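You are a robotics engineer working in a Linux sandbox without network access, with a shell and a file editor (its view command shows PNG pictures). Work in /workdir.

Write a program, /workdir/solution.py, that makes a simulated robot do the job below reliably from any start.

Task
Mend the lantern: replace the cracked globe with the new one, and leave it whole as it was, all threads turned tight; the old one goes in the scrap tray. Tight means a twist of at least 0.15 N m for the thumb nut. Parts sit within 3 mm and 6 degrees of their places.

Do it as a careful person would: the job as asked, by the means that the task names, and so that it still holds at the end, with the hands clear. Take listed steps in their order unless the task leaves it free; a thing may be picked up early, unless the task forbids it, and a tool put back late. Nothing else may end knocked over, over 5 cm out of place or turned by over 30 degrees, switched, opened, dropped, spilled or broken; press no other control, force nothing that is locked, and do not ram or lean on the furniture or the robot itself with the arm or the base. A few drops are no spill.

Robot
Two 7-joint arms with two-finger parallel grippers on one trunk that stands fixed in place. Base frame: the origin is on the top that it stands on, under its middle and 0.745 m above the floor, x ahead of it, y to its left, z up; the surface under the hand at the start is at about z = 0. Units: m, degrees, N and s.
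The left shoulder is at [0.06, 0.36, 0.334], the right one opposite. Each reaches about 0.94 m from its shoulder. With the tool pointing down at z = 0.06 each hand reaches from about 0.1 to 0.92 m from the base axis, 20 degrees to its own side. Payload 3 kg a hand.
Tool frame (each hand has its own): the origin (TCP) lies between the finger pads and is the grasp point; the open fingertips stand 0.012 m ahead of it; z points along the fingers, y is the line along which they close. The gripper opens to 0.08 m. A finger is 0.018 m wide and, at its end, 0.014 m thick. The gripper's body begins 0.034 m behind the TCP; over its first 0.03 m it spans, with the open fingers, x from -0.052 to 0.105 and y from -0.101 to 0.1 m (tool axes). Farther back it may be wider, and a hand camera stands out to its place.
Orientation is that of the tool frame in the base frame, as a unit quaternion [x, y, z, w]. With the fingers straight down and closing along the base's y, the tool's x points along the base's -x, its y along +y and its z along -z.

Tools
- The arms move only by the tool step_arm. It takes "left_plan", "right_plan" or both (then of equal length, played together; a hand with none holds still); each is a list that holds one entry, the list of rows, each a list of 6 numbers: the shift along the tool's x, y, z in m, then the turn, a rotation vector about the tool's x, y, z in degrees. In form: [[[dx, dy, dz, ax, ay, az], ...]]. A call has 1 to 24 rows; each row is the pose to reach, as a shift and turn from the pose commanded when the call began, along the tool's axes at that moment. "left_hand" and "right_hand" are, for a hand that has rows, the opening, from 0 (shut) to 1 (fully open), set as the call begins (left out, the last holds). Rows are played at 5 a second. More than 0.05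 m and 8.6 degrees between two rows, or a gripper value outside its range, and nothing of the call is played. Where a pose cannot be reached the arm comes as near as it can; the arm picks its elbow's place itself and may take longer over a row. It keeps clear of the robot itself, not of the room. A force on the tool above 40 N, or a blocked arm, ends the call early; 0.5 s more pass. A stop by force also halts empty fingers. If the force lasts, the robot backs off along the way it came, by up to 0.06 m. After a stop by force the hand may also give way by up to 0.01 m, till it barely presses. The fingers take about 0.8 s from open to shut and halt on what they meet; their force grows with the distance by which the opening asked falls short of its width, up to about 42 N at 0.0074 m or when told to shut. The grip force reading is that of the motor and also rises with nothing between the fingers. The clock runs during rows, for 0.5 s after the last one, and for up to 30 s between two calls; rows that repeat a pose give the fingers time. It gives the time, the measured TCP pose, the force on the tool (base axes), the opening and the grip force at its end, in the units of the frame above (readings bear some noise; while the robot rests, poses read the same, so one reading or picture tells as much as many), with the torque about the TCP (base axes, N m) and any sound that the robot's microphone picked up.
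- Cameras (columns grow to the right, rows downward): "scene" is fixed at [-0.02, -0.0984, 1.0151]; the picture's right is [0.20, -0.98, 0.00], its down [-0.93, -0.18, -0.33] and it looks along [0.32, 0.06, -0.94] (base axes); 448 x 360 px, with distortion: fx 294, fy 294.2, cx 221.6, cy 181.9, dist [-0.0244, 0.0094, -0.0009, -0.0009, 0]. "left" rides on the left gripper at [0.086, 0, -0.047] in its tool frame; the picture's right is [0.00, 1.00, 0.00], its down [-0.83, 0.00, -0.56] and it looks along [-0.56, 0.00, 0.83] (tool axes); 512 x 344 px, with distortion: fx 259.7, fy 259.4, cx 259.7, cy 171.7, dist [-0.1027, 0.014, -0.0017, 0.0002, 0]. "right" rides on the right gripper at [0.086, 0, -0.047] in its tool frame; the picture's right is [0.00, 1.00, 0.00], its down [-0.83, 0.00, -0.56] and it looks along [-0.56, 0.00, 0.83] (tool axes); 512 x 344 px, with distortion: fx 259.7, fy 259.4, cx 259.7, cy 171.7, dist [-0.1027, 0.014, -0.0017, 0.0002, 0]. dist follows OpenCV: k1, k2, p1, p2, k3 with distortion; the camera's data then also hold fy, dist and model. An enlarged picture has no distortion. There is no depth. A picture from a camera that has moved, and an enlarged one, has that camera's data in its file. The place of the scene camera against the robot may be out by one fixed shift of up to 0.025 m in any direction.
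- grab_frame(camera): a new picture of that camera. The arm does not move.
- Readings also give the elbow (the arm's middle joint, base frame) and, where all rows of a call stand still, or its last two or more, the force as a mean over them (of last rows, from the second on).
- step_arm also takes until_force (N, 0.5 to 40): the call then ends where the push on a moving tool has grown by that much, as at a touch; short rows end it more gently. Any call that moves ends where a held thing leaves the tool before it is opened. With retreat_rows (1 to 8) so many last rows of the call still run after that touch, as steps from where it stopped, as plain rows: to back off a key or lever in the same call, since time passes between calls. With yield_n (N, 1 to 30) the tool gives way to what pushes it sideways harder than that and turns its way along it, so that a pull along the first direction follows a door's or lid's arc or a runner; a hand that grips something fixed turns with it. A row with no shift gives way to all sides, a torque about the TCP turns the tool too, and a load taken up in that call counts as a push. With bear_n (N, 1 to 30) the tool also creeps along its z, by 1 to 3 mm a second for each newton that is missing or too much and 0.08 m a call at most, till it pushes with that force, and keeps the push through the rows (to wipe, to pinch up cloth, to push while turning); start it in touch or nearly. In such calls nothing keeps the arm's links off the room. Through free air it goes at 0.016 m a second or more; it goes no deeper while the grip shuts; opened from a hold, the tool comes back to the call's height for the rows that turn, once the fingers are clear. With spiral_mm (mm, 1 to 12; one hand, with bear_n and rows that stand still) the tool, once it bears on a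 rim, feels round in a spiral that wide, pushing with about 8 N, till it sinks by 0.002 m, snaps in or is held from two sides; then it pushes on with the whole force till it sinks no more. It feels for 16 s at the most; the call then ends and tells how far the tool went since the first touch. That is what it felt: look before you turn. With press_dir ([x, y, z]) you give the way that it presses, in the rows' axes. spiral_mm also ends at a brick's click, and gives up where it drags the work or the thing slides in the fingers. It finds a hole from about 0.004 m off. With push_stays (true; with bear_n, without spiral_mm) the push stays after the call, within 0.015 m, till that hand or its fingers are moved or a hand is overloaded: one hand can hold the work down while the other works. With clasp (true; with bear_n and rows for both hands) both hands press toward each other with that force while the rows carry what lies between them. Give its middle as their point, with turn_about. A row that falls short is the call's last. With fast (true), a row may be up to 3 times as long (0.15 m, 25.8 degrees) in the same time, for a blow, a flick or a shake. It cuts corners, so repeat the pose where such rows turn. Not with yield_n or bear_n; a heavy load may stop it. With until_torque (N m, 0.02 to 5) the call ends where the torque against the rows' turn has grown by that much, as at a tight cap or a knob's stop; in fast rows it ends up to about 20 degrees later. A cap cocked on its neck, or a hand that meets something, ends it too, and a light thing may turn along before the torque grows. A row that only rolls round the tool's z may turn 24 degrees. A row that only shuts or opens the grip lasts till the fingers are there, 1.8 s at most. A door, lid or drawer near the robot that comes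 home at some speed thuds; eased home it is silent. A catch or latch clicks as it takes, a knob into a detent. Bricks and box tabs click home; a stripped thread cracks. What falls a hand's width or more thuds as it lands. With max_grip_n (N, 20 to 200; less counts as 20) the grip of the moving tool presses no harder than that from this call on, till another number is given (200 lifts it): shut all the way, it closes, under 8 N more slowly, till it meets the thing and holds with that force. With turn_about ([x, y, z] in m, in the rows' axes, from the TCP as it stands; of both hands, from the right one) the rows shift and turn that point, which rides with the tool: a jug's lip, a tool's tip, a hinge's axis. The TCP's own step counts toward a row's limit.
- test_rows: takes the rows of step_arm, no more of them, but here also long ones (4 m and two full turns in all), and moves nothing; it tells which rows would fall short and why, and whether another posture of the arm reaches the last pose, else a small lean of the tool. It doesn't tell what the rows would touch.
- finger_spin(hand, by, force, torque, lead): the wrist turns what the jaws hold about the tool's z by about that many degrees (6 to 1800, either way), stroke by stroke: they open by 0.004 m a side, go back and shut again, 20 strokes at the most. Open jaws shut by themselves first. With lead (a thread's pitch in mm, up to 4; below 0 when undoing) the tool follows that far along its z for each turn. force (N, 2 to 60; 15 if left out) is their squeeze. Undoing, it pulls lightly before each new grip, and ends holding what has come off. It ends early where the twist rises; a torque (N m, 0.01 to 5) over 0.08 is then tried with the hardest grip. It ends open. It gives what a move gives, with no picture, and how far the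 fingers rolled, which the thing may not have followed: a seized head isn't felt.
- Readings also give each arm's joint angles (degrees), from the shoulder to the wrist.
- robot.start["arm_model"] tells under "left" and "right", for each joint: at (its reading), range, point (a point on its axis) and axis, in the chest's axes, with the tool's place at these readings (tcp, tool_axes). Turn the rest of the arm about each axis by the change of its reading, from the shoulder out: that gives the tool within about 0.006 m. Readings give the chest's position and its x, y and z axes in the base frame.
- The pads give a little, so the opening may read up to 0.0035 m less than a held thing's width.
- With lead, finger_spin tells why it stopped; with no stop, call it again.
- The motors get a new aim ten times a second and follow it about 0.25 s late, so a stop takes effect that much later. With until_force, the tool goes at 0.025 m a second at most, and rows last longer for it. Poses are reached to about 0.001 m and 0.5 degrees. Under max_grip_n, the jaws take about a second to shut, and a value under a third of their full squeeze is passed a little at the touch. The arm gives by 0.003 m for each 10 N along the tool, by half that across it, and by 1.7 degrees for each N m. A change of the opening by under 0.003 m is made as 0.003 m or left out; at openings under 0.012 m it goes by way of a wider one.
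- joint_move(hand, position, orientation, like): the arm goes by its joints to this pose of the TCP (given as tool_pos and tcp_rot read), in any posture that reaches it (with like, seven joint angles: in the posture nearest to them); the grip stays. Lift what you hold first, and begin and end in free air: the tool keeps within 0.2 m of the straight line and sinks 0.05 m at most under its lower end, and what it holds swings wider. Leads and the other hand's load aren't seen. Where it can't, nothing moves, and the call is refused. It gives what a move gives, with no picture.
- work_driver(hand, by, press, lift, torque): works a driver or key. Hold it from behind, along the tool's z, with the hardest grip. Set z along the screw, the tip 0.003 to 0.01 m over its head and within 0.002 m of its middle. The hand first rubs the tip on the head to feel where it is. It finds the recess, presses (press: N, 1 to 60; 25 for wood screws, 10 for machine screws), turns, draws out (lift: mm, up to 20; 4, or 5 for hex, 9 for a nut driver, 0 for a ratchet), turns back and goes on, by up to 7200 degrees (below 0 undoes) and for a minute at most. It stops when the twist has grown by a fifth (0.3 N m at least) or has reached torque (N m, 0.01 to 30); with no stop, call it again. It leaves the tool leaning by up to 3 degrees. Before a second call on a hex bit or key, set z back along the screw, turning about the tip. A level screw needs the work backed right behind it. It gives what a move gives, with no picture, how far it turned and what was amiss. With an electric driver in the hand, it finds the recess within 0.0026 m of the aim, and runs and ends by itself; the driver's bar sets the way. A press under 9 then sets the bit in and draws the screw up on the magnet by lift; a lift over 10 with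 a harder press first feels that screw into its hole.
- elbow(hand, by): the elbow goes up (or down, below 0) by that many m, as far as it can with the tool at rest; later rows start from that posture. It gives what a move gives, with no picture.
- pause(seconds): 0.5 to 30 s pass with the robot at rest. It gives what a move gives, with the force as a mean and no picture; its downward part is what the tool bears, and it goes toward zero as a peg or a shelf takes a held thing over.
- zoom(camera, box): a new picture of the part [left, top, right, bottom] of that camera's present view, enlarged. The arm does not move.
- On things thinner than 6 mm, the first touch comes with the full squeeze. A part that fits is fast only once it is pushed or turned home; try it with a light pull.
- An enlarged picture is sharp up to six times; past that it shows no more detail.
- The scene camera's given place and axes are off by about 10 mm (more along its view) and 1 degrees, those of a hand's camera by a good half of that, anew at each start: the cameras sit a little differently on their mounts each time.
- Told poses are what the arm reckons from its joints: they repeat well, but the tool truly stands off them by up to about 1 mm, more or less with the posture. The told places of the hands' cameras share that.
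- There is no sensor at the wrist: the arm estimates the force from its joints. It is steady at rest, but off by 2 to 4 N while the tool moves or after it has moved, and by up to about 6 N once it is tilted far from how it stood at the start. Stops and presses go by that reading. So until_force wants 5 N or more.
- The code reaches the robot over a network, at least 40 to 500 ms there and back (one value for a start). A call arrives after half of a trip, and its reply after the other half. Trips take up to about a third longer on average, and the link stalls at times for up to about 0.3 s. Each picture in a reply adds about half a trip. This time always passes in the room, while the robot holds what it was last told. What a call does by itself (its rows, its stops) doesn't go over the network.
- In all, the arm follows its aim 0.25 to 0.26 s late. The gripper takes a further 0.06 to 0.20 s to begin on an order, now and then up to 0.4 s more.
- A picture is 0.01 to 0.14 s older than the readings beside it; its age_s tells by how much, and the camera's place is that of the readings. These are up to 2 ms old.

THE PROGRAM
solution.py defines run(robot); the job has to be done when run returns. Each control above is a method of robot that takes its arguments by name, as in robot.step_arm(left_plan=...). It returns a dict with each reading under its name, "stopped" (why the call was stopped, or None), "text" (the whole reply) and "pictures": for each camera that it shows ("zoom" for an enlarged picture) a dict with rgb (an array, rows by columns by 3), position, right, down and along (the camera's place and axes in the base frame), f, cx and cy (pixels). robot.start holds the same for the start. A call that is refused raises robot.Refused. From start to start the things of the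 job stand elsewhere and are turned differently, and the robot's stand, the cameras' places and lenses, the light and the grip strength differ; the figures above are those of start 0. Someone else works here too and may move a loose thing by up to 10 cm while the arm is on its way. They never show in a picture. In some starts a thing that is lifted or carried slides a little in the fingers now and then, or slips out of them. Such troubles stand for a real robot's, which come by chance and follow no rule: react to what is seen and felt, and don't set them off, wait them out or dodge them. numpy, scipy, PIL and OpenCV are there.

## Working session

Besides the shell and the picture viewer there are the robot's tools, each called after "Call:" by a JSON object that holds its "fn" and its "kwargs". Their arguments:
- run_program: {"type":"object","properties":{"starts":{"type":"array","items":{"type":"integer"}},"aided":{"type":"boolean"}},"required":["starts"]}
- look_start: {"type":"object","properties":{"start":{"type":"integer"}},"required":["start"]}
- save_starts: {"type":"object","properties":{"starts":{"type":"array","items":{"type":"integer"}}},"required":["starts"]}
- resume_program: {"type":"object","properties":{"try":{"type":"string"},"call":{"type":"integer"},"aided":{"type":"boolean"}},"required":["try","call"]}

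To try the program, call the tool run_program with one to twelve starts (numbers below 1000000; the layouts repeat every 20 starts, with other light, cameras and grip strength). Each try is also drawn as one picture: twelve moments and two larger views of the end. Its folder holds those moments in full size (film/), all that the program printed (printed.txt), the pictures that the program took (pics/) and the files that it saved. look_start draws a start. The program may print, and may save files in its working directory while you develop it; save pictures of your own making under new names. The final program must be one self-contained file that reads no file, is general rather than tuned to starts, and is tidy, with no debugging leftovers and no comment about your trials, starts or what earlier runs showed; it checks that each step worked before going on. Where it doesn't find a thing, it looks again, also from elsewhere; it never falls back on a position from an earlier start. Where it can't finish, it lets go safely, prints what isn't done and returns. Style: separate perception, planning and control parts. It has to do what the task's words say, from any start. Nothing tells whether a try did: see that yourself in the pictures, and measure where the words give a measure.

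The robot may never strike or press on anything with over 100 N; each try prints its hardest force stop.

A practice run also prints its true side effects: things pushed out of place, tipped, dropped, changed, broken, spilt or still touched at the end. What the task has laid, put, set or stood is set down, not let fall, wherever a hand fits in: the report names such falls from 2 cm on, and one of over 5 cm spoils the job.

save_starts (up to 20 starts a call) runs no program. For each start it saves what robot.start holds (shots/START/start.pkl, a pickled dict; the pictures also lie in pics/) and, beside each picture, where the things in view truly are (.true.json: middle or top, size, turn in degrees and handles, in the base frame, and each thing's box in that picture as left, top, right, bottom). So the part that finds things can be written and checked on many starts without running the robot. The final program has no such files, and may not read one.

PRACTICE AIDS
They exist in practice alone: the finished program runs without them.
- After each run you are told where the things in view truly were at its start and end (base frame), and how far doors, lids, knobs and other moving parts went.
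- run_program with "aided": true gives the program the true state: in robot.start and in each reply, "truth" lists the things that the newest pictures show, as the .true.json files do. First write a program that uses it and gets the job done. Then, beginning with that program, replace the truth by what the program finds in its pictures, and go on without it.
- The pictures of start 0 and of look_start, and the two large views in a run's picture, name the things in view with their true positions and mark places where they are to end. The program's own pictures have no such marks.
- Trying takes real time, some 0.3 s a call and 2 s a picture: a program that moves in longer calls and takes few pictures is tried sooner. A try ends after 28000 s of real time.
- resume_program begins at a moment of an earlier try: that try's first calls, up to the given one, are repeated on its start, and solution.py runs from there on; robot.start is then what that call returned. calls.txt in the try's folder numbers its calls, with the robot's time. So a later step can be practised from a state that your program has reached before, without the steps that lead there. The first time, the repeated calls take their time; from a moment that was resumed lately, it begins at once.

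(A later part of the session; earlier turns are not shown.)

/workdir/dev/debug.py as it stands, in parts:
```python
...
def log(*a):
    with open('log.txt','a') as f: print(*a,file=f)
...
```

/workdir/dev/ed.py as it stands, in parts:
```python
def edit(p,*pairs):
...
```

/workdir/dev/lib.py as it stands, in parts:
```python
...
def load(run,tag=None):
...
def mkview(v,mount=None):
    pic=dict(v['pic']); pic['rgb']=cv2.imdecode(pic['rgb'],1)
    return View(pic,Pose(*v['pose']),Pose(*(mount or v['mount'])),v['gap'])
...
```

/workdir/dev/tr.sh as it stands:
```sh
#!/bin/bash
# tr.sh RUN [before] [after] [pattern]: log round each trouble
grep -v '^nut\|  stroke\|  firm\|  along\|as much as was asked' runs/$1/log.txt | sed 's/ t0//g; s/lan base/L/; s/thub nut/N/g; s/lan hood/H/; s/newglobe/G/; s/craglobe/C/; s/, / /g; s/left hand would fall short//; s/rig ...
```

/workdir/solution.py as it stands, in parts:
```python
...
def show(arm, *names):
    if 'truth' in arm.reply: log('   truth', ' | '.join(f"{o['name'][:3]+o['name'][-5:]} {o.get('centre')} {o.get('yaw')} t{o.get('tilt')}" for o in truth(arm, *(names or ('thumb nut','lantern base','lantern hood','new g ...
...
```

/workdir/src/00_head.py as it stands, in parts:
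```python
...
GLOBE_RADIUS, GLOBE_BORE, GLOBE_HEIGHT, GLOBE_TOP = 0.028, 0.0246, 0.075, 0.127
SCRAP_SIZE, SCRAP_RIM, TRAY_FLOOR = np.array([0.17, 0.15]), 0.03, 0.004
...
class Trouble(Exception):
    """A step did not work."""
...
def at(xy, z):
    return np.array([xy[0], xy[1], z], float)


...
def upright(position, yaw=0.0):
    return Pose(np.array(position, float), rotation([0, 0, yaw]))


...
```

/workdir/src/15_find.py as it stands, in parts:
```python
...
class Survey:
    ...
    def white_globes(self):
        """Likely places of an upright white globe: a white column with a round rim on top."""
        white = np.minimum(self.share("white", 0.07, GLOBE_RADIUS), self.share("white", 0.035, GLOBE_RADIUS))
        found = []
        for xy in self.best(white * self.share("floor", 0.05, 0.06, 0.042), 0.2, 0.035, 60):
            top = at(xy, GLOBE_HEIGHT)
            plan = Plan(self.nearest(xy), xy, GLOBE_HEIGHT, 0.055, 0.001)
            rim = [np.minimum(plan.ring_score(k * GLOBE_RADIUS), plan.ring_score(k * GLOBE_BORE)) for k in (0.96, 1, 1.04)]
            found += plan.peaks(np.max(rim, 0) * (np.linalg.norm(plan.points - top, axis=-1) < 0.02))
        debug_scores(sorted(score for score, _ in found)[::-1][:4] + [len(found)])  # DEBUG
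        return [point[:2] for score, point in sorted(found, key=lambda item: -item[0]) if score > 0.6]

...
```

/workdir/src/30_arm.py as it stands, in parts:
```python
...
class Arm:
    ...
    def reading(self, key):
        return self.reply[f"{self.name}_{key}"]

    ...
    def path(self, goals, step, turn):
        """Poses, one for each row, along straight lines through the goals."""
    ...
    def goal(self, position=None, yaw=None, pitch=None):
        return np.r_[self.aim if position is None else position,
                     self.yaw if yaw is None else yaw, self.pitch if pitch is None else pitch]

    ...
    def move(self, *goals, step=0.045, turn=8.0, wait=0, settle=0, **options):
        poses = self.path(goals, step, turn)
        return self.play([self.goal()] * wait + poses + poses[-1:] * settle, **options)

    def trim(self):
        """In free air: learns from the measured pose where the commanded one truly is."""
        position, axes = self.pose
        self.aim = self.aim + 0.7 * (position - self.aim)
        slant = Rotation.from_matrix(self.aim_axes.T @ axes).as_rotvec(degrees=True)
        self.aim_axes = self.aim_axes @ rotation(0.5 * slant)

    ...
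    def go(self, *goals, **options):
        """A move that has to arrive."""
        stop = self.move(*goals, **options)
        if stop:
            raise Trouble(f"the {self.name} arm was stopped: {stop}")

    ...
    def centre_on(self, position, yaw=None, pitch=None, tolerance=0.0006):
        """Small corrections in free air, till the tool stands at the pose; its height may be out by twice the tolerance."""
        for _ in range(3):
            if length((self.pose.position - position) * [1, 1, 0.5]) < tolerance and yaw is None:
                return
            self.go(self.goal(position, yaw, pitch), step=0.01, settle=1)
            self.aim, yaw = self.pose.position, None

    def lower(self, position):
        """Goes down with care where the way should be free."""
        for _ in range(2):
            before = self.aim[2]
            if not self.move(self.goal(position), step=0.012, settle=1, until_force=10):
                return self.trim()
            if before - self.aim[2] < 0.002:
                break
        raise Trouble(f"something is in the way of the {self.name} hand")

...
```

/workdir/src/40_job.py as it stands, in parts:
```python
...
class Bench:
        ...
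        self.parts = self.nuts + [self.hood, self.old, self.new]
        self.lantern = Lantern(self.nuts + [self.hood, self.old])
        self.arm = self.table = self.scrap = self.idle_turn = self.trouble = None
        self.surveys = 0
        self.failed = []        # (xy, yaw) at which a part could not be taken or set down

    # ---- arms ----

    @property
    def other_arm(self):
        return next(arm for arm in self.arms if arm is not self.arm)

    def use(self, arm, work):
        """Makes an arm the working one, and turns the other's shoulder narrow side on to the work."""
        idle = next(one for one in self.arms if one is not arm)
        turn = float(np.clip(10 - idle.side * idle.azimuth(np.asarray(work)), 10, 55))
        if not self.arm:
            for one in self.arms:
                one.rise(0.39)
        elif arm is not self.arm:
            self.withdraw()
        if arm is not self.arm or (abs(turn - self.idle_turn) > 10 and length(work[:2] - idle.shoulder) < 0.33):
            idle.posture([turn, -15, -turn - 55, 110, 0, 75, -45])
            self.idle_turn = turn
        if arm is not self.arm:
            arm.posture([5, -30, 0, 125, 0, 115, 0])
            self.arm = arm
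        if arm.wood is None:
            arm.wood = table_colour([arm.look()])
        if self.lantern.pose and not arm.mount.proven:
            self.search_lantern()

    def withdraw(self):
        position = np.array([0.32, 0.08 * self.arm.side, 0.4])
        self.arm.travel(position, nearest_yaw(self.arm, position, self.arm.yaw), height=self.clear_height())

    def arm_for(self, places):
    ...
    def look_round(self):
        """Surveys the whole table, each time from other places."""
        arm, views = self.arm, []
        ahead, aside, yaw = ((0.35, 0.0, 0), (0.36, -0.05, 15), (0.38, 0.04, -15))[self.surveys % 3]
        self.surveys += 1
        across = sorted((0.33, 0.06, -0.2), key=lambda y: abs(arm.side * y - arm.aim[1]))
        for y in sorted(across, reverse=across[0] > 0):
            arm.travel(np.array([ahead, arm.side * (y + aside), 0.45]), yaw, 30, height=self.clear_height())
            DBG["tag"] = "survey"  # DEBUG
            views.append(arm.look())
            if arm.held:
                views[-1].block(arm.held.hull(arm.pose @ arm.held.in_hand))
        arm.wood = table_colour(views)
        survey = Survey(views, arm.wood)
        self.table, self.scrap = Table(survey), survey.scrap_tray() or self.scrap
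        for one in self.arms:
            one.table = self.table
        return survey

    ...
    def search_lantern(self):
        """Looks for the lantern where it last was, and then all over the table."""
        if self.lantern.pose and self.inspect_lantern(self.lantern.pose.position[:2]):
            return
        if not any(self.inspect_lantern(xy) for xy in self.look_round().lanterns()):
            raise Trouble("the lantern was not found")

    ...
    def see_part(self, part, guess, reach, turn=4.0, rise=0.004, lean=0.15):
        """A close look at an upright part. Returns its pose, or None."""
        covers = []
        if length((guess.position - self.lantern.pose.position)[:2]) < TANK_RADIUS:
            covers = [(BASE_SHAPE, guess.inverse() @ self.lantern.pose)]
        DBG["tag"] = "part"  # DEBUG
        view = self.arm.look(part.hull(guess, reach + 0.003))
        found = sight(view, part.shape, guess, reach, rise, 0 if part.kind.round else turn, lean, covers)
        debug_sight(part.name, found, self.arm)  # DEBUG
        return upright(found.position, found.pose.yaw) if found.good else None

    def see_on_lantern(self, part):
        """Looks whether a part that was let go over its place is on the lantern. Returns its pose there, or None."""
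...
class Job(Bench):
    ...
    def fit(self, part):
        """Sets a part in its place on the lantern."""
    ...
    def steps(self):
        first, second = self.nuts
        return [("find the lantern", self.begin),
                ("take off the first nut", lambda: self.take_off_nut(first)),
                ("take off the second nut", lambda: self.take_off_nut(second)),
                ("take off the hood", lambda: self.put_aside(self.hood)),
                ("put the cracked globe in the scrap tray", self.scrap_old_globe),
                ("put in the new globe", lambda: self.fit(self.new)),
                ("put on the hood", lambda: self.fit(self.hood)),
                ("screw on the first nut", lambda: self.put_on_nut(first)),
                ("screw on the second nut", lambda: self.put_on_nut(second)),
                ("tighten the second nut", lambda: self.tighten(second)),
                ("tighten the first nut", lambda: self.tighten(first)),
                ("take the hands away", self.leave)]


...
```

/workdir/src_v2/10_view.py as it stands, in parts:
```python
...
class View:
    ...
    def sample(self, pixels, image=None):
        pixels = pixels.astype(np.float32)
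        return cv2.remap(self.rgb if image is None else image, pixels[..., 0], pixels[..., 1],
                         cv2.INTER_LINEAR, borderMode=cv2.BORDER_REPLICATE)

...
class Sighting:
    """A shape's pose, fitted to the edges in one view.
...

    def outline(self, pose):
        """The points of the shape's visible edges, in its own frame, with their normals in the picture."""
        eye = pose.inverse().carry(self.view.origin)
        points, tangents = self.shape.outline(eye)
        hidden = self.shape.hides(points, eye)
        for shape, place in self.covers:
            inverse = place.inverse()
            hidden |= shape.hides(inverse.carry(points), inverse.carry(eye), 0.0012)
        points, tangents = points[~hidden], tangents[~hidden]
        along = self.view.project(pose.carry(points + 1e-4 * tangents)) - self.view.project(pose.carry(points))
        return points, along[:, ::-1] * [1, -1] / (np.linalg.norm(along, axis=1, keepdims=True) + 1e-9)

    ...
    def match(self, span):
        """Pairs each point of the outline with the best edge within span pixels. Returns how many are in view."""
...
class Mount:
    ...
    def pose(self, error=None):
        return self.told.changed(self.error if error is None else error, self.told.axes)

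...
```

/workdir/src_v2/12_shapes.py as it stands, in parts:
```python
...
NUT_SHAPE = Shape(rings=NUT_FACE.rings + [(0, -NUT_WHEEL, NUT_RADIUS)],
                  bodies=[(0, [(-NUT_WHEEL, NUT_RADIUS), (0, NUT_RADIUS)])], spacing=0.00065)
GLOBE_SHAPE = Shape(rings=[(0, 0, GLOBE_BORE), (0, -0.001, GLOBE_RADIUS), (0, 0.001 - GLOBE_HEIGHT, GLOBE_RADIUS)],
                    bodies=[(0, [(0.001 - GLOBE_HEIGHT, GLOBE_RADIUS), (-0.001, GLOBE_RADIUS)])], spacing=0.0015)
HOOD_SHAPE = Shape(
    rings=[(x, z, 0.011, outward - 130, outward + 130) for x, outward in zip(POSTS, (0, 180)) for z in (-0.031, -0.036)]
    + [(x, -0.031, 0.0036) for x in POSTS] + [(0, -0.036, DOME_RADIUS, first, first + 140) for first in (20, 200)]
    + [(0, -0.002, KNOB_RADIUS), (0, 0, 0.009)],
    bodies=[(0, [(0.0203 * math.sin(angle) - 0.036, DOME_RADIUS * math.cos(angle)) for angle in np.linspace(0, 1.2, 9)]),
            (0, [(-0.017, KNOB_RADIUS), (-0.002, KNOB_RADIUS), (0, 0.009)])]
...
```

```bash
cd /workdir && python3 - <<'E'
from dev.ed import edit
edit('src/15_find.py',("key=lambda item: -item[0]) if score > 0.6]","key=lambda item: -item[0]) if score > 0.65]"))
edit('src/30_arm.py',
('''        """Goes down with care where the way should be free."""
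        for _ in range(2):
            before = self.aim[2]
            if not self.move(self.goal(position), step=0.012, settle=1, until_force=10):
                return self.trim()
            if before - self.aim[2] < 0.002:
                break
''','''        """Goes down where the way should be free, so slowly that a touch is no blow. A light push may be a false reading."""
        for _ in range(2):
            before = self.aim[2]
            stop = self.move(self.goal(position), step=0.0025, settle=1, until_force=10)
            if not stop:
                return self.trim()
            if "as much as was asked" not in stop or before - self.aim[2] < 0.002:
                break
'''),
("self.go(self.goal(position, yaw, pitch), step=0.01, settle=1)","self.go(self.goal(position, yaw, pitch), step=0.003, settle=1)"))
edit('src/40_job.py',
('''        self.search_lantern()
        for xy in self.table.survey.white_globes()[:1]:
            self.new.pose = upright(at(xy, GLOBE_HEIGHT + TRAY_FLOOR))
''','''        self.search_lantern()
        places = self.table.survey.white_globes() or self.look_round().white_globes()
        if not places:
            raise Trouble("the new globe was not found")
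        self.new.pose = upright(at(places[0], GLOBE_HEIGHT + TRAY_FLOOR))
'''),
('("find the lantern", self.begin)','("find the lantern and the new globe", self.begin)'))
E
dev/tr.sh 027_start131 4 5 | cut -c1-190; echo; dev/tr.sh 027_start120 5 4 | cut -c1-190; echo; dev/tr.sh 027_start113 2 2 | cut -c1-190; grep -c "over the stand" runs/027_*/log.txt | tr '\n' ' '
```

```text
  #91 [509] cracked globe sup 0.79 [264.6  81.3 127. ] yaw 62.3 tilt 0.0 
pull cracked globe [ 0.2 -0.2 -1.2] 0.0559
pull cracked globe [-0.7 -0.4 -1.1] 0.0559
  ~[519.2] l [0.2644 0.0806 0.226 ] yaw -118 err [ 0.  -0.3 -0.9] F [0.2 -0.6 -1.5] Tz -0.02 gap 0.0413 q7 -85.5 stopped in row 3 (left hand): the held thing left the tool; the commanded pos
TROUBLE the cracked globe slipped out of the fingers 519.2 
   truth L [0.264 0.082 0.071] -118.0 | G [0.34 0.258 0.042] 143.0 | H [0.43 -0.288 0.021] 157.0 | N [0.382 0.385 0.011] 123.0 | N [0.51 0.415 0.007] 136.0 | C [0.264 0.082 0.09] -118.0
  #92 [523] cracked globe sup 0.84 [264.3  82.  127.3] yaw 62.3 tilt 0.1 
  #93 [527] lantern sup 0.86 [263.   82.1  -0. ] yaw 62.2 tilt 0.1 
  #94 [532] cracked globe sup 0.79 [264.2  82.2 127.1] yaw 62.2 tilt 0.1 
pull cracked globe [ 0.   0.6 -1.1] 0.0559
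--
  #106 [622] hood sup 0.84 [ 429.8 -288.6   40.7] yaw -22.5 tilt 0.1 
pull hood [ 0.5 -0.3 -0.9] 0.0211
pull hood [ 0.9 -0.2 -1.2] 0.0211
  ~[632.2] l [ 0.4294 -0.2884  0.0633] yaw -113 err [0.1 0.4 1. ] F [0.1 -0.3 -1.1] Tz -0.03 gap 0.0 q7 -35.0 stopped in row 2 (left hand): the held thing left the tool; the commanded pose i
TROUBLE the hood slipped out of the fingers 632.2 
   truth L [0.264 0.082 0.071] -118.0 | G [0.263 0.081 0.09] 115.0 | H [0.432 -0.289 0.021] 158.0 | N [0.382 0.385 0.011] 123.0 | N [0.51 0.415 0.007] 136.0 | C [0.261 -0.162 0.042] -120.0
  #107 [637] hood sup 0.76 [ 431.9 -290.2   40.5] yaw -22.5 tilt 0.1 
grip hood [ 0.4319 -0.2902] (np.float64(-112.45439894755523) 0.0)
  #108 [649] hood sup 0.84 [ 431.6 -289.6   40.7] yaw -22.4 tilt 0.1 
pull hood [ 0.4  0.3 -0.6] 0.0211

calibrate 0.84 [ 0.0037 -0.0057  0.0046 -0.2435  0.3134  0.4998] [ 0.1451 -0.101  -0.    ] 41.90549635195149 0.00029641761275615825
calibrate 0.85 [ 0.0029 -0.0059  0.0046 -0.2694  0.802  -0.2214] [ 0.145  -0.1012  0.    ] 42.72210930632441 0.0003645919520256507
  #100 [615] new globe sup 0.90 [246.7 236.1  78.9] yaw 0.0 tilt 0.2 
grip new globe [0.2467 0.2361] (np.float64(120.0) 0.0)
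  #101 [621] new globe sup 0.15 [247.6 235.   77.3] yaw 0.0 tilt 0.0 
TROUBLE the new globe is not where it just was 620.9 
   truth L [0.145 -0.101 0.071] -138.0 | G [0.286 0.154 0.042] 124.0 | H [0.558 0.225 0.021] -150.0 | N [0.366 0.13 0.011] 121.0 | N [0.397 0.209 0.011] 123.0 | C [0.308 -0.297 0.042] -120.0
  #102 [626] new globe sup 0.18 [247.  245.1  81.8] yaw 0.0 tilt 0.0 
  ~[629.7] r [0.336  0.2484 0.4005] yaw 15 err [-24.   -1.6 -49.5] F [-0.3 -0.5 -1.0] Tz 0.03 gap 0.0799 q7 30.7 right hand out of reach approached as far as the arm can {'right hand out of 
TROUBLE the right arm was stopped: right hand out of reach approached as far as the arm can 629.7 
   truth L [0.145 -0.101 0.071] -138.0 | G [0.286 0.154 0.042] 124.0 | H [0.558 0.225 0.021] -150.0 | N [0.366 0.13 0.011] 121.0 | N [0.397 0.209 0.011] 123.0 | C [0.308 -0.297 0.042] -120.0
  #103 [635] new globe sup 0.18 [244.1 252.   76.3] yaw 0.0 tilt 0.0 
   scores [0.76 0.56 0.54 0.53 0.45 0.44]
  #107 [651] new globe sup 0.90 [286.  154.2  79.1] yaw 0.0 tilt 0.2 

grip thumb nut [0.3338 0.2066] (np.float64(-120.0) 0.0)
  #109 [660] thumb nut sup 0.39 [333.4 205.6  18. ] yaw -119.9 tilt 0.0 
TROUBLE the thumb nut is not where it just was 659.6 
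   truth L [0.29 -0.058 0.071] -45.0 | G [0.29 -0.058 0.09] 37.0 | H [0.29 -0.058 0.143] -45.0 | N [0.461 0.272 0.007] 148.0 | N [0.27 0.272 0.011] 89.0 | C [0.309 -0.334 0.042] -120.0
  #110 [666] thumb nut sup 0.43 [334.  206.8  18.8] yaw -119.9 tilt 0.0 
runs/027_start113/log.txt:3 runs/027_start114/log.txt:0 runs/027_start115/log.txt:0 runs/027_start116/log.txt:3 runs/027_start119/log.txt:0 runs/027_start120/log.txt:0 runs/027_start129/log.txt:0 runs/027_start130/log.txt:0 runs/027_start131/log.txt:0 
```

```bash
cd /workdir && cat > dev/t23.py <<'E'
# edge strength of true and false part sightings
from dev.lib import *
import re
rows=[]
for p in sorted(glob.glob('runs/02[247]_*')):
    run=os.path.basename(p); vs={v['n']:v for v in load(run)}
    for l in open(p+'/log.txt'):
        m=re.match(r'  #(\d+) \[\d+\] (thumb nut|hood|new globe|cracked globe) sup (\S+) \[(.*?)\] yaw (\S+)',l)
        if not m: continue
        v=vs[int(m[1])]; view=mkview(v); pos=np.array(m[4].split(),float)/1000
        if pos[2]>0.1: continue
        shape={'thumb nut':NUT_SHAPE,'hood':HOOD_SHAPE}.get(m[2],GLOBE_SHAPE)
        s=Sighting(view,shape,upright(pos,float(m[5])),(0.001,0.001,0.001,.1,.1,0)).fit()
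        if len(s.points)<20: continue
        g=np.linalg.norm(view.sample((s.edges+s.normals)[None],view.smooth)-view.sample((s.edges-s.normals)[None],view.smooth),axis=-1)[0]/2
        gx=np.linalg.norm(view.smooth[:,2:]-view.smooth[:,:-2],axis=-1)/2
        rows.append((m[2],float(m[3]),np.median(g),np.median(gx),run[-3:],m[1]))
for name in('thumb nut','hood','new globe','cracked globe'):
    R=[r for r in rows if r[0]==name]; T=[r for r in R if r[1]>0.55]
    print(name,len(T),'true: min sup',min(r[1] for r in T),'ratio pct',np.percentile([r[2]/r[3] for r in T],[0,5,50]).round(1),'noise',np.percentile([r[3] for r in R],[0,50,100]).round(2))
    print('   false',[(r[1],round(float(r[2]/r[3]),1),round(float(r[3]),1),r[4]) for r in R if r[1]<=0.55])
E
python3 -m dev.t23
```

```text
thumb nut 137 true: min sup 0.73 ratio pct [ 7.6  8.4 23.4] noise [0.4  0.79 1.39]
   false [(0.13, 2.3, 0.7, '106'), (0.2, 2.2, 0.8, '106'), (0.17, 2.1, 0.8, '117'), (0.24, 2.2, 0.8, '117'), (0.39, 1.7, 1.3, '113'), (0.43, 1.7, 1.3, '113')]
hood 70 true: min sup 0.66 ratio pct [ 6.1  8.3 15.8] noise [0.57 0.88 1.55]
   false [(0.1, 3.0, 0.7, '105'), (0.17, 3.8, 0.7, '105')]
new globe 59 true: min sup 0.85 ratio pct [16.5 22.  36.5] noise [0.66 0.85 1.51]
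   false [(0.27, 2.5, 1.1, '132'), (0.28, 2.4, 1.0, '132'), (0.15, 2.6, 0.8, '120'), (0.18, 3.6, 0.8, '120'), (0.18, 3.5, 0.8, '120')]
cracked globe 21 true: min sup 0.85 ratio pct [18.3 23.6 38.4] noise [0.61 1.02 1.56]
   false []
```

```bash
cd /workdir && python3 - <<'E'
from dev.ed import edit
edit('src/10_view.py',
('''    def outline(self, pose):
        """The points of the shape's visible''','''    @property
    def distinct(self):
        """Whether its edges stand out from the picture's grain."""
        view = self.view
        before, after = (view.sample((self.edges + side * self.normals)[None], view.smooth) for side in (-1, 1))
        steps = [np.median(np.linalg.norm(step, axis=-1)) for step in (after - before, view.smooth[:, 2:] - view.smooth[:, :-2])]
        return steps[0] > 3 * steps[1]

    def outline(self, pose):
        """The points of the shape's visible'''))
edit('src/40_job.py',
('''        return upright(found.position, found.pose.yaw) if found.good else None

    def see_on_lantern''','''        return upright(found.position, found.pose.yaw) if found.good and found.distinct else None

    def see_on_lantern'''),
("0.45]), yaw, 30,","0.45]), arm.side * yaw, 30,"))
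edit('dev/t23.py',("if pos[2]>0.1: continue","if pos[2]<0.1: continue"))
E
python3 -m dev.t23; ./build.sh; dev/tr.sh 027_start113 2 1 "over the stand" | cut -c1-150 | head -16
```

```text
thumb nut 81 true: min sup 0.73 ratio pct [13.  19.4 34.4] noise [0.45 0.91 1.58]
   false []
hood 43 true: min sup 0.65 ratio pct [10.3 12.4 20.6] noise [0.76 1.14 1.78]
   false []
new globe 21 true: min sup 0.82 ratio pct [24.3 24.6 45. ] noise [0.81 1.04 1.7 ]
   false []
cracked globe 23 true: min sup 0.77 ratio pct [13.2 15.  26.5] noise [0.65 1.14 1.69]
   false []
built
STEP 3 take off the hood 468.7 real 655
   truth L [0.289 -0.058 0.071] -45.0 | G [0.278 0.1 0.042] -7.0 | H [0.291 -0.058 0.143] -45.0 | N [0.461 0.272 0.007] 148.0 | N [0.333 0.208 0.011] 
   over the stand [   0.2758   -0.0735    0.206  -135.621     0.    ] 0.012
  #85 [473] lantern sup 0.75 [290.1 -59.3  -0. ] yaw -45.4 tilt 0.1 
--
STEP 8 screw on the second nut 912.9 real 1231
   truth L [0.296 -0.063 0.071] -48.0 | G [0.296 -0.062 0.09] 35.0 | H [0.297 -0.062 0.143] -48.0 | N [0.461 0.272 0.007] 148.0 | N [0.328 -0.098 0.13
   over the stand [  0.4708   0.2664   0.2    -30.       0.    ] 0.0
   over the stand [  0.4708   0.2664   0.2    -30.       0.    ] 0.0
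  #154 [921] thumb nut sup 0.87 [462.7 271.7  13.9] yaw -60.0 tilt 0.0 
```

```bash
cd /workdir && cat > final.sh <<'E'
#!/bin/bash
# final.sh: tidy build without debug hooks
python3 - <<'P'
import glob,re
parts=[''.join(l for l in open(f) if not l.rstrip().endswith('# DEBUG')).strip('\n') for f in sorted(glob.glob('src/*.py'))]
open('solution.py','w').write('\n\n\n'.join(parts)+'\n')
P
python3 -m py_compile solution.py && python3 dev/lint.py solution.py; grep -n "DBG\|debug\|log(\"\|show(\|truth\|open(" solution.py; wc -l solution.py; awk 'length>135' solution.py | wc -l
E
chmod +x final.sh; ./final.sh; grep -n "#" solution.py | grep -v "^[0-9]*:# ==" | cut -c1-170
```

```text
unused local side in __init__
unused local x in model
unused local top in model
unused local others in likely_places
attr? self CELL 522
attr? self CELL 578
attr? self CELL 589
attr? found append 620
attr? found append 635
attr? found append 312
attr? self SPREAD 382
attr? found append 1069
attr? found append 1071
attr? self CELL 510
attr? self CELL 510
attr? found append 561
attr? found append 765
attr? self CELL 593
attr? self CELL 522
attr? self CELL 522
attr? self CELL 529
attr? self CELL 559
attr? self CELL 561
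attr? self CELL 575
1702 solution.py
4
17:# Measures of the things
20:POSTS = (0.048, -0.048)             # where the two posts stand, along the lantern's x axis
23:NUT_TOP = 0.146                     # top of a tight nut
25:TIGHT = 0.15                        # N m
29:STAND_TOP, STAND_LEAN = 0.265, 0.3  # of the leaflet's stand, whose face leans away from the robot
31:# A finger as blocks between cross sections: (tool z, half width, span outward from the pad).
35:FINGERTIP, PALM = 0.012, 0.034      # ahead of the TCP and behind it
116:# Perception
402:# A part's shape has its origin in the middle of its top, the base's in the middle of its foot.
426:    radius: float       # of its footprint
427:    width: float        # between the fingers that hold it
428:    grip: float         # TCP over its top when it is held
430:    squeeze: float      # N
431:    hover: float        # over its place on the lantern while it is lined up
445:        self.seat = np.array([x, 0, top])   # its top's place on the lantern
446:        self.rise = 0.0                     # of a nut, up its thread
447:        self.twist = 0.0                    # the most that a nut has taken while it was tightened
448:        self.pose = None                    # where it stands while it is loose
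449:        self.in_hand = None                 # its pose in the tool's frame while it is held
450:        self.yaw = None                     # of the tool that set it down
640:# Planning
643:CLEAR = 0.2                             # TCP height at which empty fingers pass over the lantern
644:NEAR_REACH, FAR_REACH = 0.29, 0.83      # from an arm's shoulder, with the fingers down
646:SHOULDER_ROOM = 0.21                    # a low hand keeps this far from the other arm's shoulder
647:PARKING = (0.12, 0.6), (-0.42, 0.42)    # the x and y between which parts are set down
648:LEAN = 15.0                             # of a hand that has no room upright
650:# Points of the hand's body, on two levels, and of a fingertip, in the tool's frame.
797:# Control
812:        self.wood = None        # the table's colour in this camera
1003:# The job
1006:SPIN_GRIP = 0.0055          # TCP over a nut's top while it is turned
1008:TWIST_STEP = 6.0            # between two looks while a nut is tightened
1009:FINGER_TIGHT = 0.38         # N m, about the most that the fingers can give
1025:        self.failed = []        # (xy, yaw) at which a part could not be taken or set down
1027:    # ---- arms ----
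1074:    # ---- looking ----
1230:    # ---- picking up and setting down ----
1345:            obstacles = self.obstacles(part) + [Obstacle(home, TANK_RADIUS + 0.02, HOOD_TOP)]   # it may walk a little
1415:        self.seated = {}        # for each nut, the height at which the camera saw its top while it was tight
1425:    # ---- nuts on their posts ----
1485:                    shift = limited(0.2 * at(home - top, 0), 0.0006)    # keeps the lantern from walking off
1487:                    shift = -0.0007 * UP * (sense < 0)                  # helps the thread to take
1551:    # ---- parts off and on ----
1632:        if part is self.hood:   # the same way round as it was, if the wrist can
```

Call:
{"fn": "run_program", "kwargs": {"starts": [213,214,215,216,217,218,219,200,201,202,204,205]}}

```text
start 213: the program ran to its end; ended at 1387 s after 863 calls; force stops 0; side effects: none; picture: runs/028_start213/film.png
truly, at the start (base frame, m): lantern base middle [0.292, -0.058, 0.071], turned -49.0 degrees; new globe middle [0.278, 0.1, 0.042], turned -7.0 degrees; lantern hood middle [0.292, -0.058, 0.143], turned -49.0 degrees; thumb nut middle [0.26, -0.022, 0.139], turned -49.0 degrees; thumb nut middle [0.323, -0.094, 0.139], turned -49.0 degrees; cracked globe middle [0.292, -0.058, 0.09], turned -49.0 degrees; scrap tray top [0.29, -0.342, 0.004], turned -61.0 degrees; leaflet middle [0.543, -0.058, 0.133], turned -90.0 degrees; scrap tray middle [0.29, -0.342, 0.015], turned -61.0 degrees; small tier middle [0.33, -0.57, 0.013], turned -93.0 degrees
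truly, at the end (base frame, m): lantern base middle [0.295, -0.05, 0.071], turned -57.0 degrees; new globe middle [0.295, -0.051, 0.09], turned 27.0 degrees; lantern hood middle [0.295, -0.051, 0.143], turned -57.0 degrees; thumb nut middle [0.269, -0.01, 0.139], turned 11.0 degrees; thumb nut middle [0.322, -0.09, 0.139], turned -7.0 degrees; cracked globe middle [0.304, -0.327, 0.042], turned -119.0 degrees; scrap tray top [0.29, -0.342, 0.004], turned -61.0 degrees; leaflet middle [0.543, -0.058, 0.133], turned -90.0 degrees; parts tray middle [0.269, 0.188, 0.008], turned -80.0 degrees
Trouble: the thumb nut is not where it just was
A nut is tight, at about 0.42 N m.
A nut is tight, at about 0.33 N m.
The lantern is mended.

start 214: the program ran to its end; ended at 1585 s after 996 calls; force stops 0; side effects: none; picture: runs/028_start214/film.png
truly, at the start (base frame, m): lantern base middle [0.36, -0.098, 0.071], turned -121.0 degrees; new globe middle [0.254, 0.124, 0.042], turned -169.0 degrees; lantern hood middle [0.36, -0.098, 0.143], turned -121.0 degrees; thumb nut middle [0.385, -0.057, 0.139], turned -121.0 degrees; thumb nut middle [0.335, -0.139, 0.139], turned -121.0 degrees; cracked globe middle [0.36, -0.098, 0.09], turned -121.0 degrees; scrap tray top [0.279, -0.3, 0.004], turned -75.0 degrees; leaflet middle [0.567, -0.044, 0.133], turned -90.0 degrees; small tier middle [0.33, -0.57, 0.013], turned -93.0 degrees; blue pyjama shorts middle [0.846, -0.101, 0.034], its own corners (two of the hem, then the upper outer ends) [[0.892, -0.112, 0.001], [0.883, 0.018, 0.001], [0.779, 0.017, 0.006], [0.753, -0.131, 0.002]], the middle of its top edge [0.826, -0.026, 0.001], 18% lying open; scrap tray middle [0.279, -0.3, 0.015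], turned -75.0 degrees; parts tray middle [0.263, 0.156, 0.008], turned -101.0 degrees
truly, at the end (base frame, m): lantern base middle [0.351, -0.105, 0.071], turned -119.0 degrees; new globe middle [0.352, -0.105, 0.09], turned 133.0 degrees; lantern hood middle [0.352, -0.105, 0.143], turned -119.0 degrees; thumb nut middle [0.374, -0.063, 0.139], turned 83.0 degrees; thumb nut middle [0.328, -0.148, 0.139], turned -151.0 degrees; cracked globe middle [0.297, -0.295, 0.042], turned -150.0 degrees; scrap tray top [0.279, -0.3, 0.004], turned -75.0 degrees; leaflet middle [0.567, -0.044, 0.133], turned -90.0 degrees
A nut is tight, at about 0.44 N m.
A nut is tight, at about 0.31 N m.
The lantern is mended.

start 215: the program ran to its end; ended at 1367 s after 980 calls; force stops 0; side effects: none; picture: runs/028_start215/film.png
truly, at the start (base frame, m): lantern base middle [0.334, -0.014, 0.071], turned -111.0 degrees; new globe middle [0.257, 0.24, 0.042], turned 121.0 degrees; lantern hood middle [0.334, -0.014, 0.143], turned -111.0 degrees; thumb nut middle [0.352, 0.03, 0.139], turned -111.0 degrees; thumb nut middle [0.317, -0.059, 0.139], turned -111.0 degrees; cracked globe middle [0.334, -0.014, 0.09], turned -111.0 degrees; scrap tray top [0.351, -0.295, 0.004], turned -101.0 degrees; leaflet middle [0.575, -0.02, 0.133], turned -90.0 degrees; parts tray middle [0.308, 0.239, 0.008], turned -99.0 degrees; scrap tray middle [0.351, -0.295, 0.015], turned -101.0 degrees
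truly, at the end (base frame, m): lantern base middle [0.329, -0.018, 0.071], turned -121.0 degrees; new globe middle [0.329, -0.018, 0.09], turned 60.0 degrees; lantern hood middle [0.33, -0.018, 0.143], turned -121.0 degrees; thumb nut middle [0.354, 0.023, 0.139], turned 147.0 degrees; thumb nut middle [0.303, -0.059, 0.139], turned -31.0 degrees; cracked globe middle [0.349, -0.289, 0.042], turned -120.0 degrees; scrap tray top [0.351, -0.295, 0.004], turned -101.0 degrees; leaflet middle [0.575, -0.02, 0.133], turned -90.0 degrees; parts tray middle [0.308, 0.239, 0.008], turned -99.0 degrees; small tier middle [0.33, -0.52, 0.013], turned -93.0 degrees
A nut is tight, at about 0.32 N m.
A nut is tight, at about 0.36 N m.
The lantern is mended.

start 216: the program ran to its end; ended at 1266 s after 790 calls; force stops 0; side effects: none; picture: runs/028_start216/film.png
truly, at the start (base frame, m): lantern base middle [0.254, -0.038, 0.071], turned -133.0 degrees; lantern hood middle [0.254, -0.038, 0.143], turned -133.0 degrees; thumb nut middle [0.287, -0.003, 0.139], turned -133.0 degrees; thumb nut middle [0.221, -0.073, 0.139], turned -133.0 degrees; cracked globe middle [0.254, -0.038, 0.09], turned -133.0 degrees; scrap tray top [0.293, -0.287, 0.004], turned -105.0 degrees; leaflet middle [0.549, -0.103, 0.133], turned -85.0 degrees; parts tray middle [0.272, 0.203, 0.008], turned -92.0 degrees; blue pyjama shorts middle [0.796, -0.051, 0.034], its own corners (two of the hem, then the upper outer ends) [[0.842, -0.061, 0.001], [0.833, 0.068, 0.001], [0.729, 0.067, 0.006], [0.703, -0.081, 0.002]], the middle of its top edge [0.776, 0.025, 0.001], 18% lying open
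truly, at the end (base frame, m): lantern base middle [0.262, -0.041, 0.071], turned -144.0 degrees; new globe middle [0.262, -0.04, 0.09], turned -53.0 degrees; lantern hood middle [0.262, -0.04, 0.143], turned -144.0 degrees; thumb nut middle [0.301, -0.013, 0.139], turned 63.0 degrees; thumb nut middle [0.223, -0.069, 0.139], turned -27.0 degrees; cracked globe middle [0.292, -0.287, 0.042], turned -121.0 degrees; scrap tray top [0.293, -0.287, 0.004], turned -105.0 degrees; parts tray middle [0.272, 0.203, 0.008], turned -92.0 degrees; leaflet middle [0.549, -0.103, 0.133], turned -85.0 degrees; small tier middle [0.28, -0.52, 0.013], turned -93.0 degrees
A nut is tight, at about 0.30 N m.
A nut is tight, at about 0.39 N m.
The lantern is mended.

start 217: the program ran to its end; ended at 1333 s after 924 calls; force stops 0; side effects: none; picture: runs/028_start217/film.png
truly, at the start (base frame, m): lantern base middle [0.255, -0.122, 0.071], turned -88.0 degrees; new globe middle [0.266, 0.186, 0.042], turned 21.0 degrees; lantern hood middle [0.255, -0.122, 0.143], turned -88.0 degrees; thumb nut middle [0.253, -0.074, 0.139], turned -88.0 degrees; thumb nut middle [0.257, -0.17, 0.139], turned -88.0 degrees; cracked globe middle [0.255, -0.122, 0.09], turned -88.0 degrees; scrap tray top [0.274, -0.33, 0.004], turned -90.0 degrees; leaflet middle [0.557, -0.036, 0.133], turned -94.0 degrees; small tier middle [0.33, -0.57, 0.013], turned -93.0 degrees; blue pyjama shorts middle [0.846, -0.101, 0.034], its own corners (two of the hem, then the upper outer ends) [[0.892, -0.112, 0.001], [0.883, 0.018, 0.001], [0.779, 0.017, 0.006], [0.753, -0.131, 0.002]], the middle of its top edge [0.826, -0.026, 0.001], 18% lying open; scrap tray middle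 [0.274, -0.33, 0.015], turned -90.0 degrees; folded red shorts middle [0.846, 0.257, 0.024], turned 91.0 degrees
truly, at the end (base frame, m): lantern base middle [0.249, -0.124, 0.071], turned -97.0 degrees; new globe middle [0.25, -0.124, 0.09], turned -17.0 degrees; lantern hood middle [0.25, -0.125, 0.143], turned -98.0 degrees; thumb nut middle [0.255, -0.077, 0.139], turned 88.0 degrees; thumb nut middle [0.243, -0.172, 0.139], turned 75.0 degrees; cracked globe middle [0.297, -0.33, 0.042], turned -119.0 degrees; scrap tray top [0.274, -0.33, 0.004], turned -90.0 degrees; small tier middle [0.33, -0.57, 0.013], turned -93.0 degrees; leaflet middle [0.557, -0.036, 0.133], turned -94.0 degrees; parts tray middle [0.288, 0.2, 0.008], turned -92.0 degrees
A nut is tight, at about 0.36 N m.
A nut is tight, at about 0.30 N m.
The lantern is mended.

start 218: the program ran to its end; ended at 1294 s after 924 calls; force stops 0; side effects: none; picture: runs/028_start218/film.png
truly, at the start (base frame, m): lantern base middle [0.313, 0.046, 0.071], turned -123.0 degrees; new globe middle [0.217, 0.238, 0.042], turned 54.0 degrees; lantern hood middle [0.313, 0.046, 0.143], turned -123.0 degrees; thumb nut middle [0.34, 0.086, 0.139], turned -123.0 degrees; thumb nut middle [0.287, 0.006, 0.139], turned -123.0 degrees; cracked globe middle [0.313, 0.046, 0.09], turned -123.0 degrees; leaflet middle [0.574, 0.077, 0.133], turned -90.0 degrees; blue pyjama shorts middle [0.846, -0.001, 0.034], its own corners (two of the hem, then the upper outer ends) [[0.892, -0.011, 0.001], [0.883, 0.118, 0.001], [0.779, 0.117, 0.006], [0.753, -0.031, 0.002]], the middle of its top edge [0.826, 0.075, 0.001], 18% lying open
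truly, at the end (base frame, m): lantern base middle [0.315, 0.053, 0.071], turned -133.0 degrees; new globe middle [0.317, 0.053, 0.09], turned -20.0 degrees; lantern hood middle [0.316, 0.053, 0.143], turned -133.0 degrees; thumb nut middle [0.348, 0.088, 0.139], turned 131.0 degrees; thumb nut middle [0.283, 0.018, 0.139], turned 43.0 degrees; cracked globe middle [0.324, -0.226, 0.042], turned -120.0 degrees; scrap tray top [0.327, -0.233, 0.004], turned -54.0 degrees; leaflet middle [0.574, 0.077, 0.133], turned -90.0 degrees; parts tray middle [0.311, 0.274, 0.008], turned -87.0 degrees
A nut is tight, at about 0.24 N m.
A nut is tight, at about 0.40 N m.
The lantern is mended.

start 219: the program ran to its end; ended at 650 s after 360 calls; force stops 0; side effects: none; picture: runs/028_start219/film.png
truly, at the start (base frame, m): lantern base middle [0.235, -0.069, 0.071], turned -80.0 degrees; new globe middle [0.245, 0.117, 0.042], turned 27.0 degrees; lantern hood middle [0.235, -0.069, 0.143], turned -80.0 degrees; thumb nut middle [0.227, -0.022, 0.139], turned -80.0 degrees; thumb nut middle [0.243, -0.116, 0.139], turned -80.0 degrees; cracked globe middle [0.235, -0.069, 0.09], turned -80.0 degrees; scrap tray top [0.31, -0.263, 0.004], turned -103.0 degrees; leaflet middle [0.586, -0.136, 0.133], turned -86.0 degrees; scrap tray middle [0.31, -0.263, 0.015], turned -103.0 degrees; small tier middle [0.33, -0.57, 0.013], turned -93.0 degrees; parts tray middle [0.273, 0.191, 0.008], turned -82.0 degrees; folded red shorts middle [0.846, 0.257, 0.024], turned 91.0 degrees
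truly, at the end (base frame, m): lantern base middle [0.276, -0.028, 0.071], turned 44.0 degrees; new globe middle [0.245, 0.117, 0.042], turned 27.0 degrees; lantern hood middle [0.276, -0.028, 0.143], turned 44.0 degrees; thumb nut middle [0.241, -0.061, 0.145], turned -62.0 degrees; thumb nut middle [0.35, 0.207, 0.011], turned 76.0 degrees; cracked globe middle [0.277, -0.028, 0.09], turned 44.0 degrees; scrap tray top [0.31, -0.263, 0.004], turned -103.0 degrees; small tier middle [0.33, -0.57, 0.013], turned -93.0 degrees; parts tray middle [0.273, 0.19, 0.008], turned -82.0 degrees
Trouble: the thumb nut does not come off
Trouble: a nut is not where it just was
Trouble: a nut is not where it just was
Trouble: a nut is not where it just was
Trouble: a nut is not where it just was
Trouble: a nut is not where it just was
Not done: take off the second nut; take off the hood; put the cracked globe in the scrap tray; put in the new globe; put on the hood; screw on the first nut; screw on the second nut; tighten the second nut; tighten the first nut; take the hands away

start 200: the program ran to its end; ended at 1446 s after 980 calls; force stops 0; side effects: none; picture: runs/028_start200/film.png
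truly, at the start (base frame, m): lantern base middle [0.147, -0.097, 0.071], turned -145.0 degrees; new globe middle [0.246, 0.236, 0.042], turned 124.0 degrees; lantern hood middle [0.147, -0.097, 0.143], turned -145.0 degrees; thumb nut middle [0.187, -0.07, 0.139], turned -145.0 degrees; thumb nut middle [0.108, -0.124, 0.139], turned -145.0 degrees; cracked globe middle [0.147, -0.097, 0.09], turned -145.0 degrees; scrap tray top [0.305, -0.3, 0.004], turned -107.0 degrees; leaflet middle [0.579, -0.188, 0.133], turned -80.0 degrees; small tier middle [0.33, -0.57, 0.013], turned -93.0 degrees; blue pyjama shorts middle [0.846, -0.101, 0.034], its own corners (two of the hem, then the upper outer ends) [[0.892, -0.112, 0.001], [0.883, 0.018, 0.001], [0.779, 0.017, 0.006], [0.753, -0.131, 0.002]], the middle of its top edge [0.826, -0.026, 0.001], 18% lying open; scrap tray middle [0.305, -0.3, 0.015], turned -107.0 degrees
truly, at the end (base frame, m): lantern base middle [0.14, -0.093, 0.071], turned -148.0 degrees; new globe middle [0.14, -0.094, 0.09], turned -84.0 degrees; lantern hood middle [0.14, -0.094, 0.143], turned -148.0 degrees; thumb nut middle [0.18, -0.068, 0.139], turned 60.0 degrees; thumb nut middle [0.099, -0.119, 0.139], turned 21.0 degrees; cracked globe middle [0.311, -0.31, 0.042], turned -120.0 degrees; scrap tray top [0.305, -0.3, 0.004], turned -107.0 degrees; small tier middle [0.33, -0.57, 0.013], turned -93.0 degrees; parts tray middle [0.316, 0.195, 0.008], turned -95.0 degrees
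Trouble: the hood is not where it just was
A nut is tight, at about 0.41 N m.
A nut is tight, at about 0.35 N m.
The lantern is mended.

start 201: the program ran to its end; ended at 1513 s after 913 calls; force stops 0; side effects: none; picture: runs/028_start201/film.png
truly, at the start (base frame, m): lantern base middle [0.145, 0.04, 0.071], turned -111.0 degrees; new globe middle [0.342, 0.221, 0.042], turned -135.0 degrees; lantern hood middle [0.145, 0.04, 0.143], turned -111.0 degrees; thumb nut middle [0.162, 0.085, 0.139], turned -111.0 degrees; thumb nut middle [0.127, -0.005, 0.139], turned -111.0 degrees; scrap tray top [0.246, -0.189, 0.004], turned -63.0 degrees; leaflet middle [0.573, 0.054, 0.133], turned -89.0 degrees; parts tray middle [0.307, 0.268, 0.008], turned -86.0 degrees; blue pyjama shorts middle [0.846, -0.001, 0.034], its own corners (two of the hem, then the upper outer ends) [[0.892, -0.011, 0.001], [0.883, 0.118, 0.001], [0.779, 0.117, 0.006], [0.753, -0.031, 0.002]], the middle of its top edge [0.826, 0.075, 0.001], 18% lying open
truly, at the end (base frame, m): lantern base middle [0.145, 0.039, 0.071], turned -130.0 degrees; new globe middle [0.146, 0.039, 0.09], turned 154.0 degrees; lantern hood middle [0.146, 0.039, 0.143], turned -131.0 degrees; thumb nut middle [0.176, 0.075, 0.139], turned 46.0 degrees; thumb nut middle [0.114, 0.002, 0.139], turned 79.0 degrees; cracked globe middle [0.242, -0.192, 0.042], turned -120.0 degrees; scrap tray top [0.246, -0.189, 0.004], turned -63.0 degrees; scrap tray middle [0.246, -0.189, 0.015], turned -63.0 degrees; leaflet middle [0.573, 0.054, 0.133], turned -89.0 degrees
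A nut is tight, at about 0.32 N m.
A nut is tight, at about 0.30 N m.
The lantern is mended.

start 202: the program ran to its end; ended at 1355 s after 894 calls; force stops 0; side effects: none; picture: runs/028_start202/film.png
truly, at the start (base frame, m): lantern base middle [0.382, 0.002, 0.071], turned -80.0 degrees; new globe middle [0.211, 0.204, 0.042], turned 73.0 degrees; lantern hood middle [0.382, 0.002, 0.143], turned -80.0 degrees; thumb nut middle [0.373, 0.049, 0.139], turned -80.0 degrees; thumb nut middle [0.39, -0.045, 0.139], turned -80.0 degrees; cracked globe middle [0.382, 0.002, 0.09], turned -80.0 degrees; scrap tray top [0.328, -0.2, 0.004], turned -75.0 degrees; leaflet middle [0.575, 0.03, 0.133], turned -90.0 degrees; scrap tray middle [0.328, -0.2, 0.015], turned -75.0 degrees; folded red shorts middle [0.846, 0.357, 0.024], turned 91.0 degrees; small tier middle [0.33, -0.47, 0.013], turned -93.0 degrees
truly, at the end (base frame, m): lantern base middle [0.38, 0.002, 0.071], turned -78.0 degrees; new globe middle [0.381, 0.002, 0.09], turned 56.0 degrees; lantern hood middle [0.381, 0.002, 0.143], turned -78.0 degrees; thumb nut middle [0.371, 0.049, 0.139], turned 150.0 degrees; thumb nut middle [0.39, -0.045, 0.139], turned 103.0 degrees; cracked globe middle [0.317, -0.187, 0.042], turned -61.0 degrees; scrap tray top [0.328, -0.2, 0.004], turned -75.0 degrees; leaflet middle [0.575, 0.03, 0.133], turned -90.0 degrees; parts tray middle [0.303, 0.265, 0.008], turned -86.0 degrees
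A nut is tight, at about 0.39 N m.
A nut is tight, at about 0.42 N m.
The lantern is mended.

start 204: the program ran to its end; ended at 1441 s after 900 calls; force stops 0; side effects: none; picture: runs/028_start204/film.png
truly, at the start (base frame, m): lantern base middle [0.206, -0.2, 0.071], turned -55.0 degrees; new globe middle [0.258, 0.1, 0.042], turned 72.0 degrees; lantern hood middle [0.206, -0.2, 0.143], turned -55.0 degrees; thumb nut middle [0.179, -0.161, 0.139], turned -55.0 degrees; thumb nut middle [0.233, -0.24, 0.139], turned -55.0 degrees; cracked globe middle [0.206, -0.2, 0.09], turned -55.0 degrees; scrap tray top [0.291, -0.405, 0.004], turned -105.0 degrees; scrap tray middle [0.291, -0.405, 0.015], turned -105.0 degrees; leaflet middle [0.537, -0.245, 0.133], turned -83.0 degrees; small tier middle [0.33, -0.67, 0.013], turned -93.0 degrees
truly, at the end (base frame, m): lantern base middle [0.208, -0.201, 0.071], turned -66.0 degrees; new globe middle [0.207, -0.202, 0.09], turned 96.0 degrees; lantern hood middle [0.207, -0.202, 0.143], turned -66.0 degrees; thumb nut middle [0.188, -0.157, 0.139], turned 115.0 degrees; thumb nut middle [0.227, -0.245, 0.139], turned 128.0 degrees; cracked globe middle [0.321, -0.383, 0.042], turned -120.0 degrees; scrap tray top [0.291, -0.405, 0.004], turned -105.0 degrees; small tier middle [0.33, -0.67, 0.013], turned -93.0 degrees; parts tray middle [0.243, 0.104, 0.008], turned -99.0 degrees
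Trouble: the left arm was stopped: left hand out of reach, approached as far as the arm can
Trouble: the left arm was stopped: left hand out of reach, approached as far as the arm can
A nut is tight, at about 0.27 N m.
A nut is tight, at about 0.24 N m.
The lantern is mended.

start 205: the program ran to its end; ended at 1387 s after 973 calls; force stops 0; side effects: none; picture: runs/028_start205/film.png
truly, at the start (base frame, m): lantern base middle [0.355, -0.013, 0.071], turned -60.0 degrees; new globe middle [0.343, 0.171, 0.042], turned 151.0 degrees; lantern hood middle [0.355, -0.013, 0.143], turned -60.0 degrees; thumb nut middle [0.331, 0.028, 0.139], turned -60.0 degrees; thumb nut middle [0.379, -0.055, 0.139], turned -60.0 degrees; cracked globe middle [0.355, -0.013, 0.09], turned -60.0 degrees; scrap tray top [0.28, -0.227, 0.004], turned -72.0 degrees; leaflet middle [0.575, 0.03, 0.133], turned -90.0 degrees; parts tray middle [0.316, 0.253, 0.008], turned -93.0 degrees; folded red shorts middle [0.846, 0.357, 0.024], turned 91.0 degrees; scrap tray middle [0.28, -0.227, 0.015], turned -72.0 degrees; small tier middle [0.33, -0.47, 0.013], turned -93.0 degrees; folded grey shorts middle [0.853, 0.371, 0.008], turned 89.0 degrees
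truly, at the end (base frame, m): lantern base middle [0.357, -0.02, 0.071], turned -80.0 degrees; new globe middle [0.356, -0.02, 0.09], turned 161.0 degrees; lantern hood middle [0.356, -0.02, 0.143], turned -80.0 degrees; thumb nut middle [0.349, 0.028, 0.139], turned 118.0 degrees; thumb nut middle [0.365, -0.067, 0.139], turned 91.0 degrees; cracked globe middle [0.277, -0.225, 0.042], turned -120.0 degrees; scrap tray top [0.28, -0.227, 0.004], turned -72.0 degrees; leaflet middle [0.575, 0.03, 0.133], turned -90.0 degrees; parts tray middle [0.316, 0.253, 0.008], turned -93.0 degrees
A nut is tight, at about 0.37 N m.
A nut is tight, at about 0.33 N m.
The lantern is mended.
```

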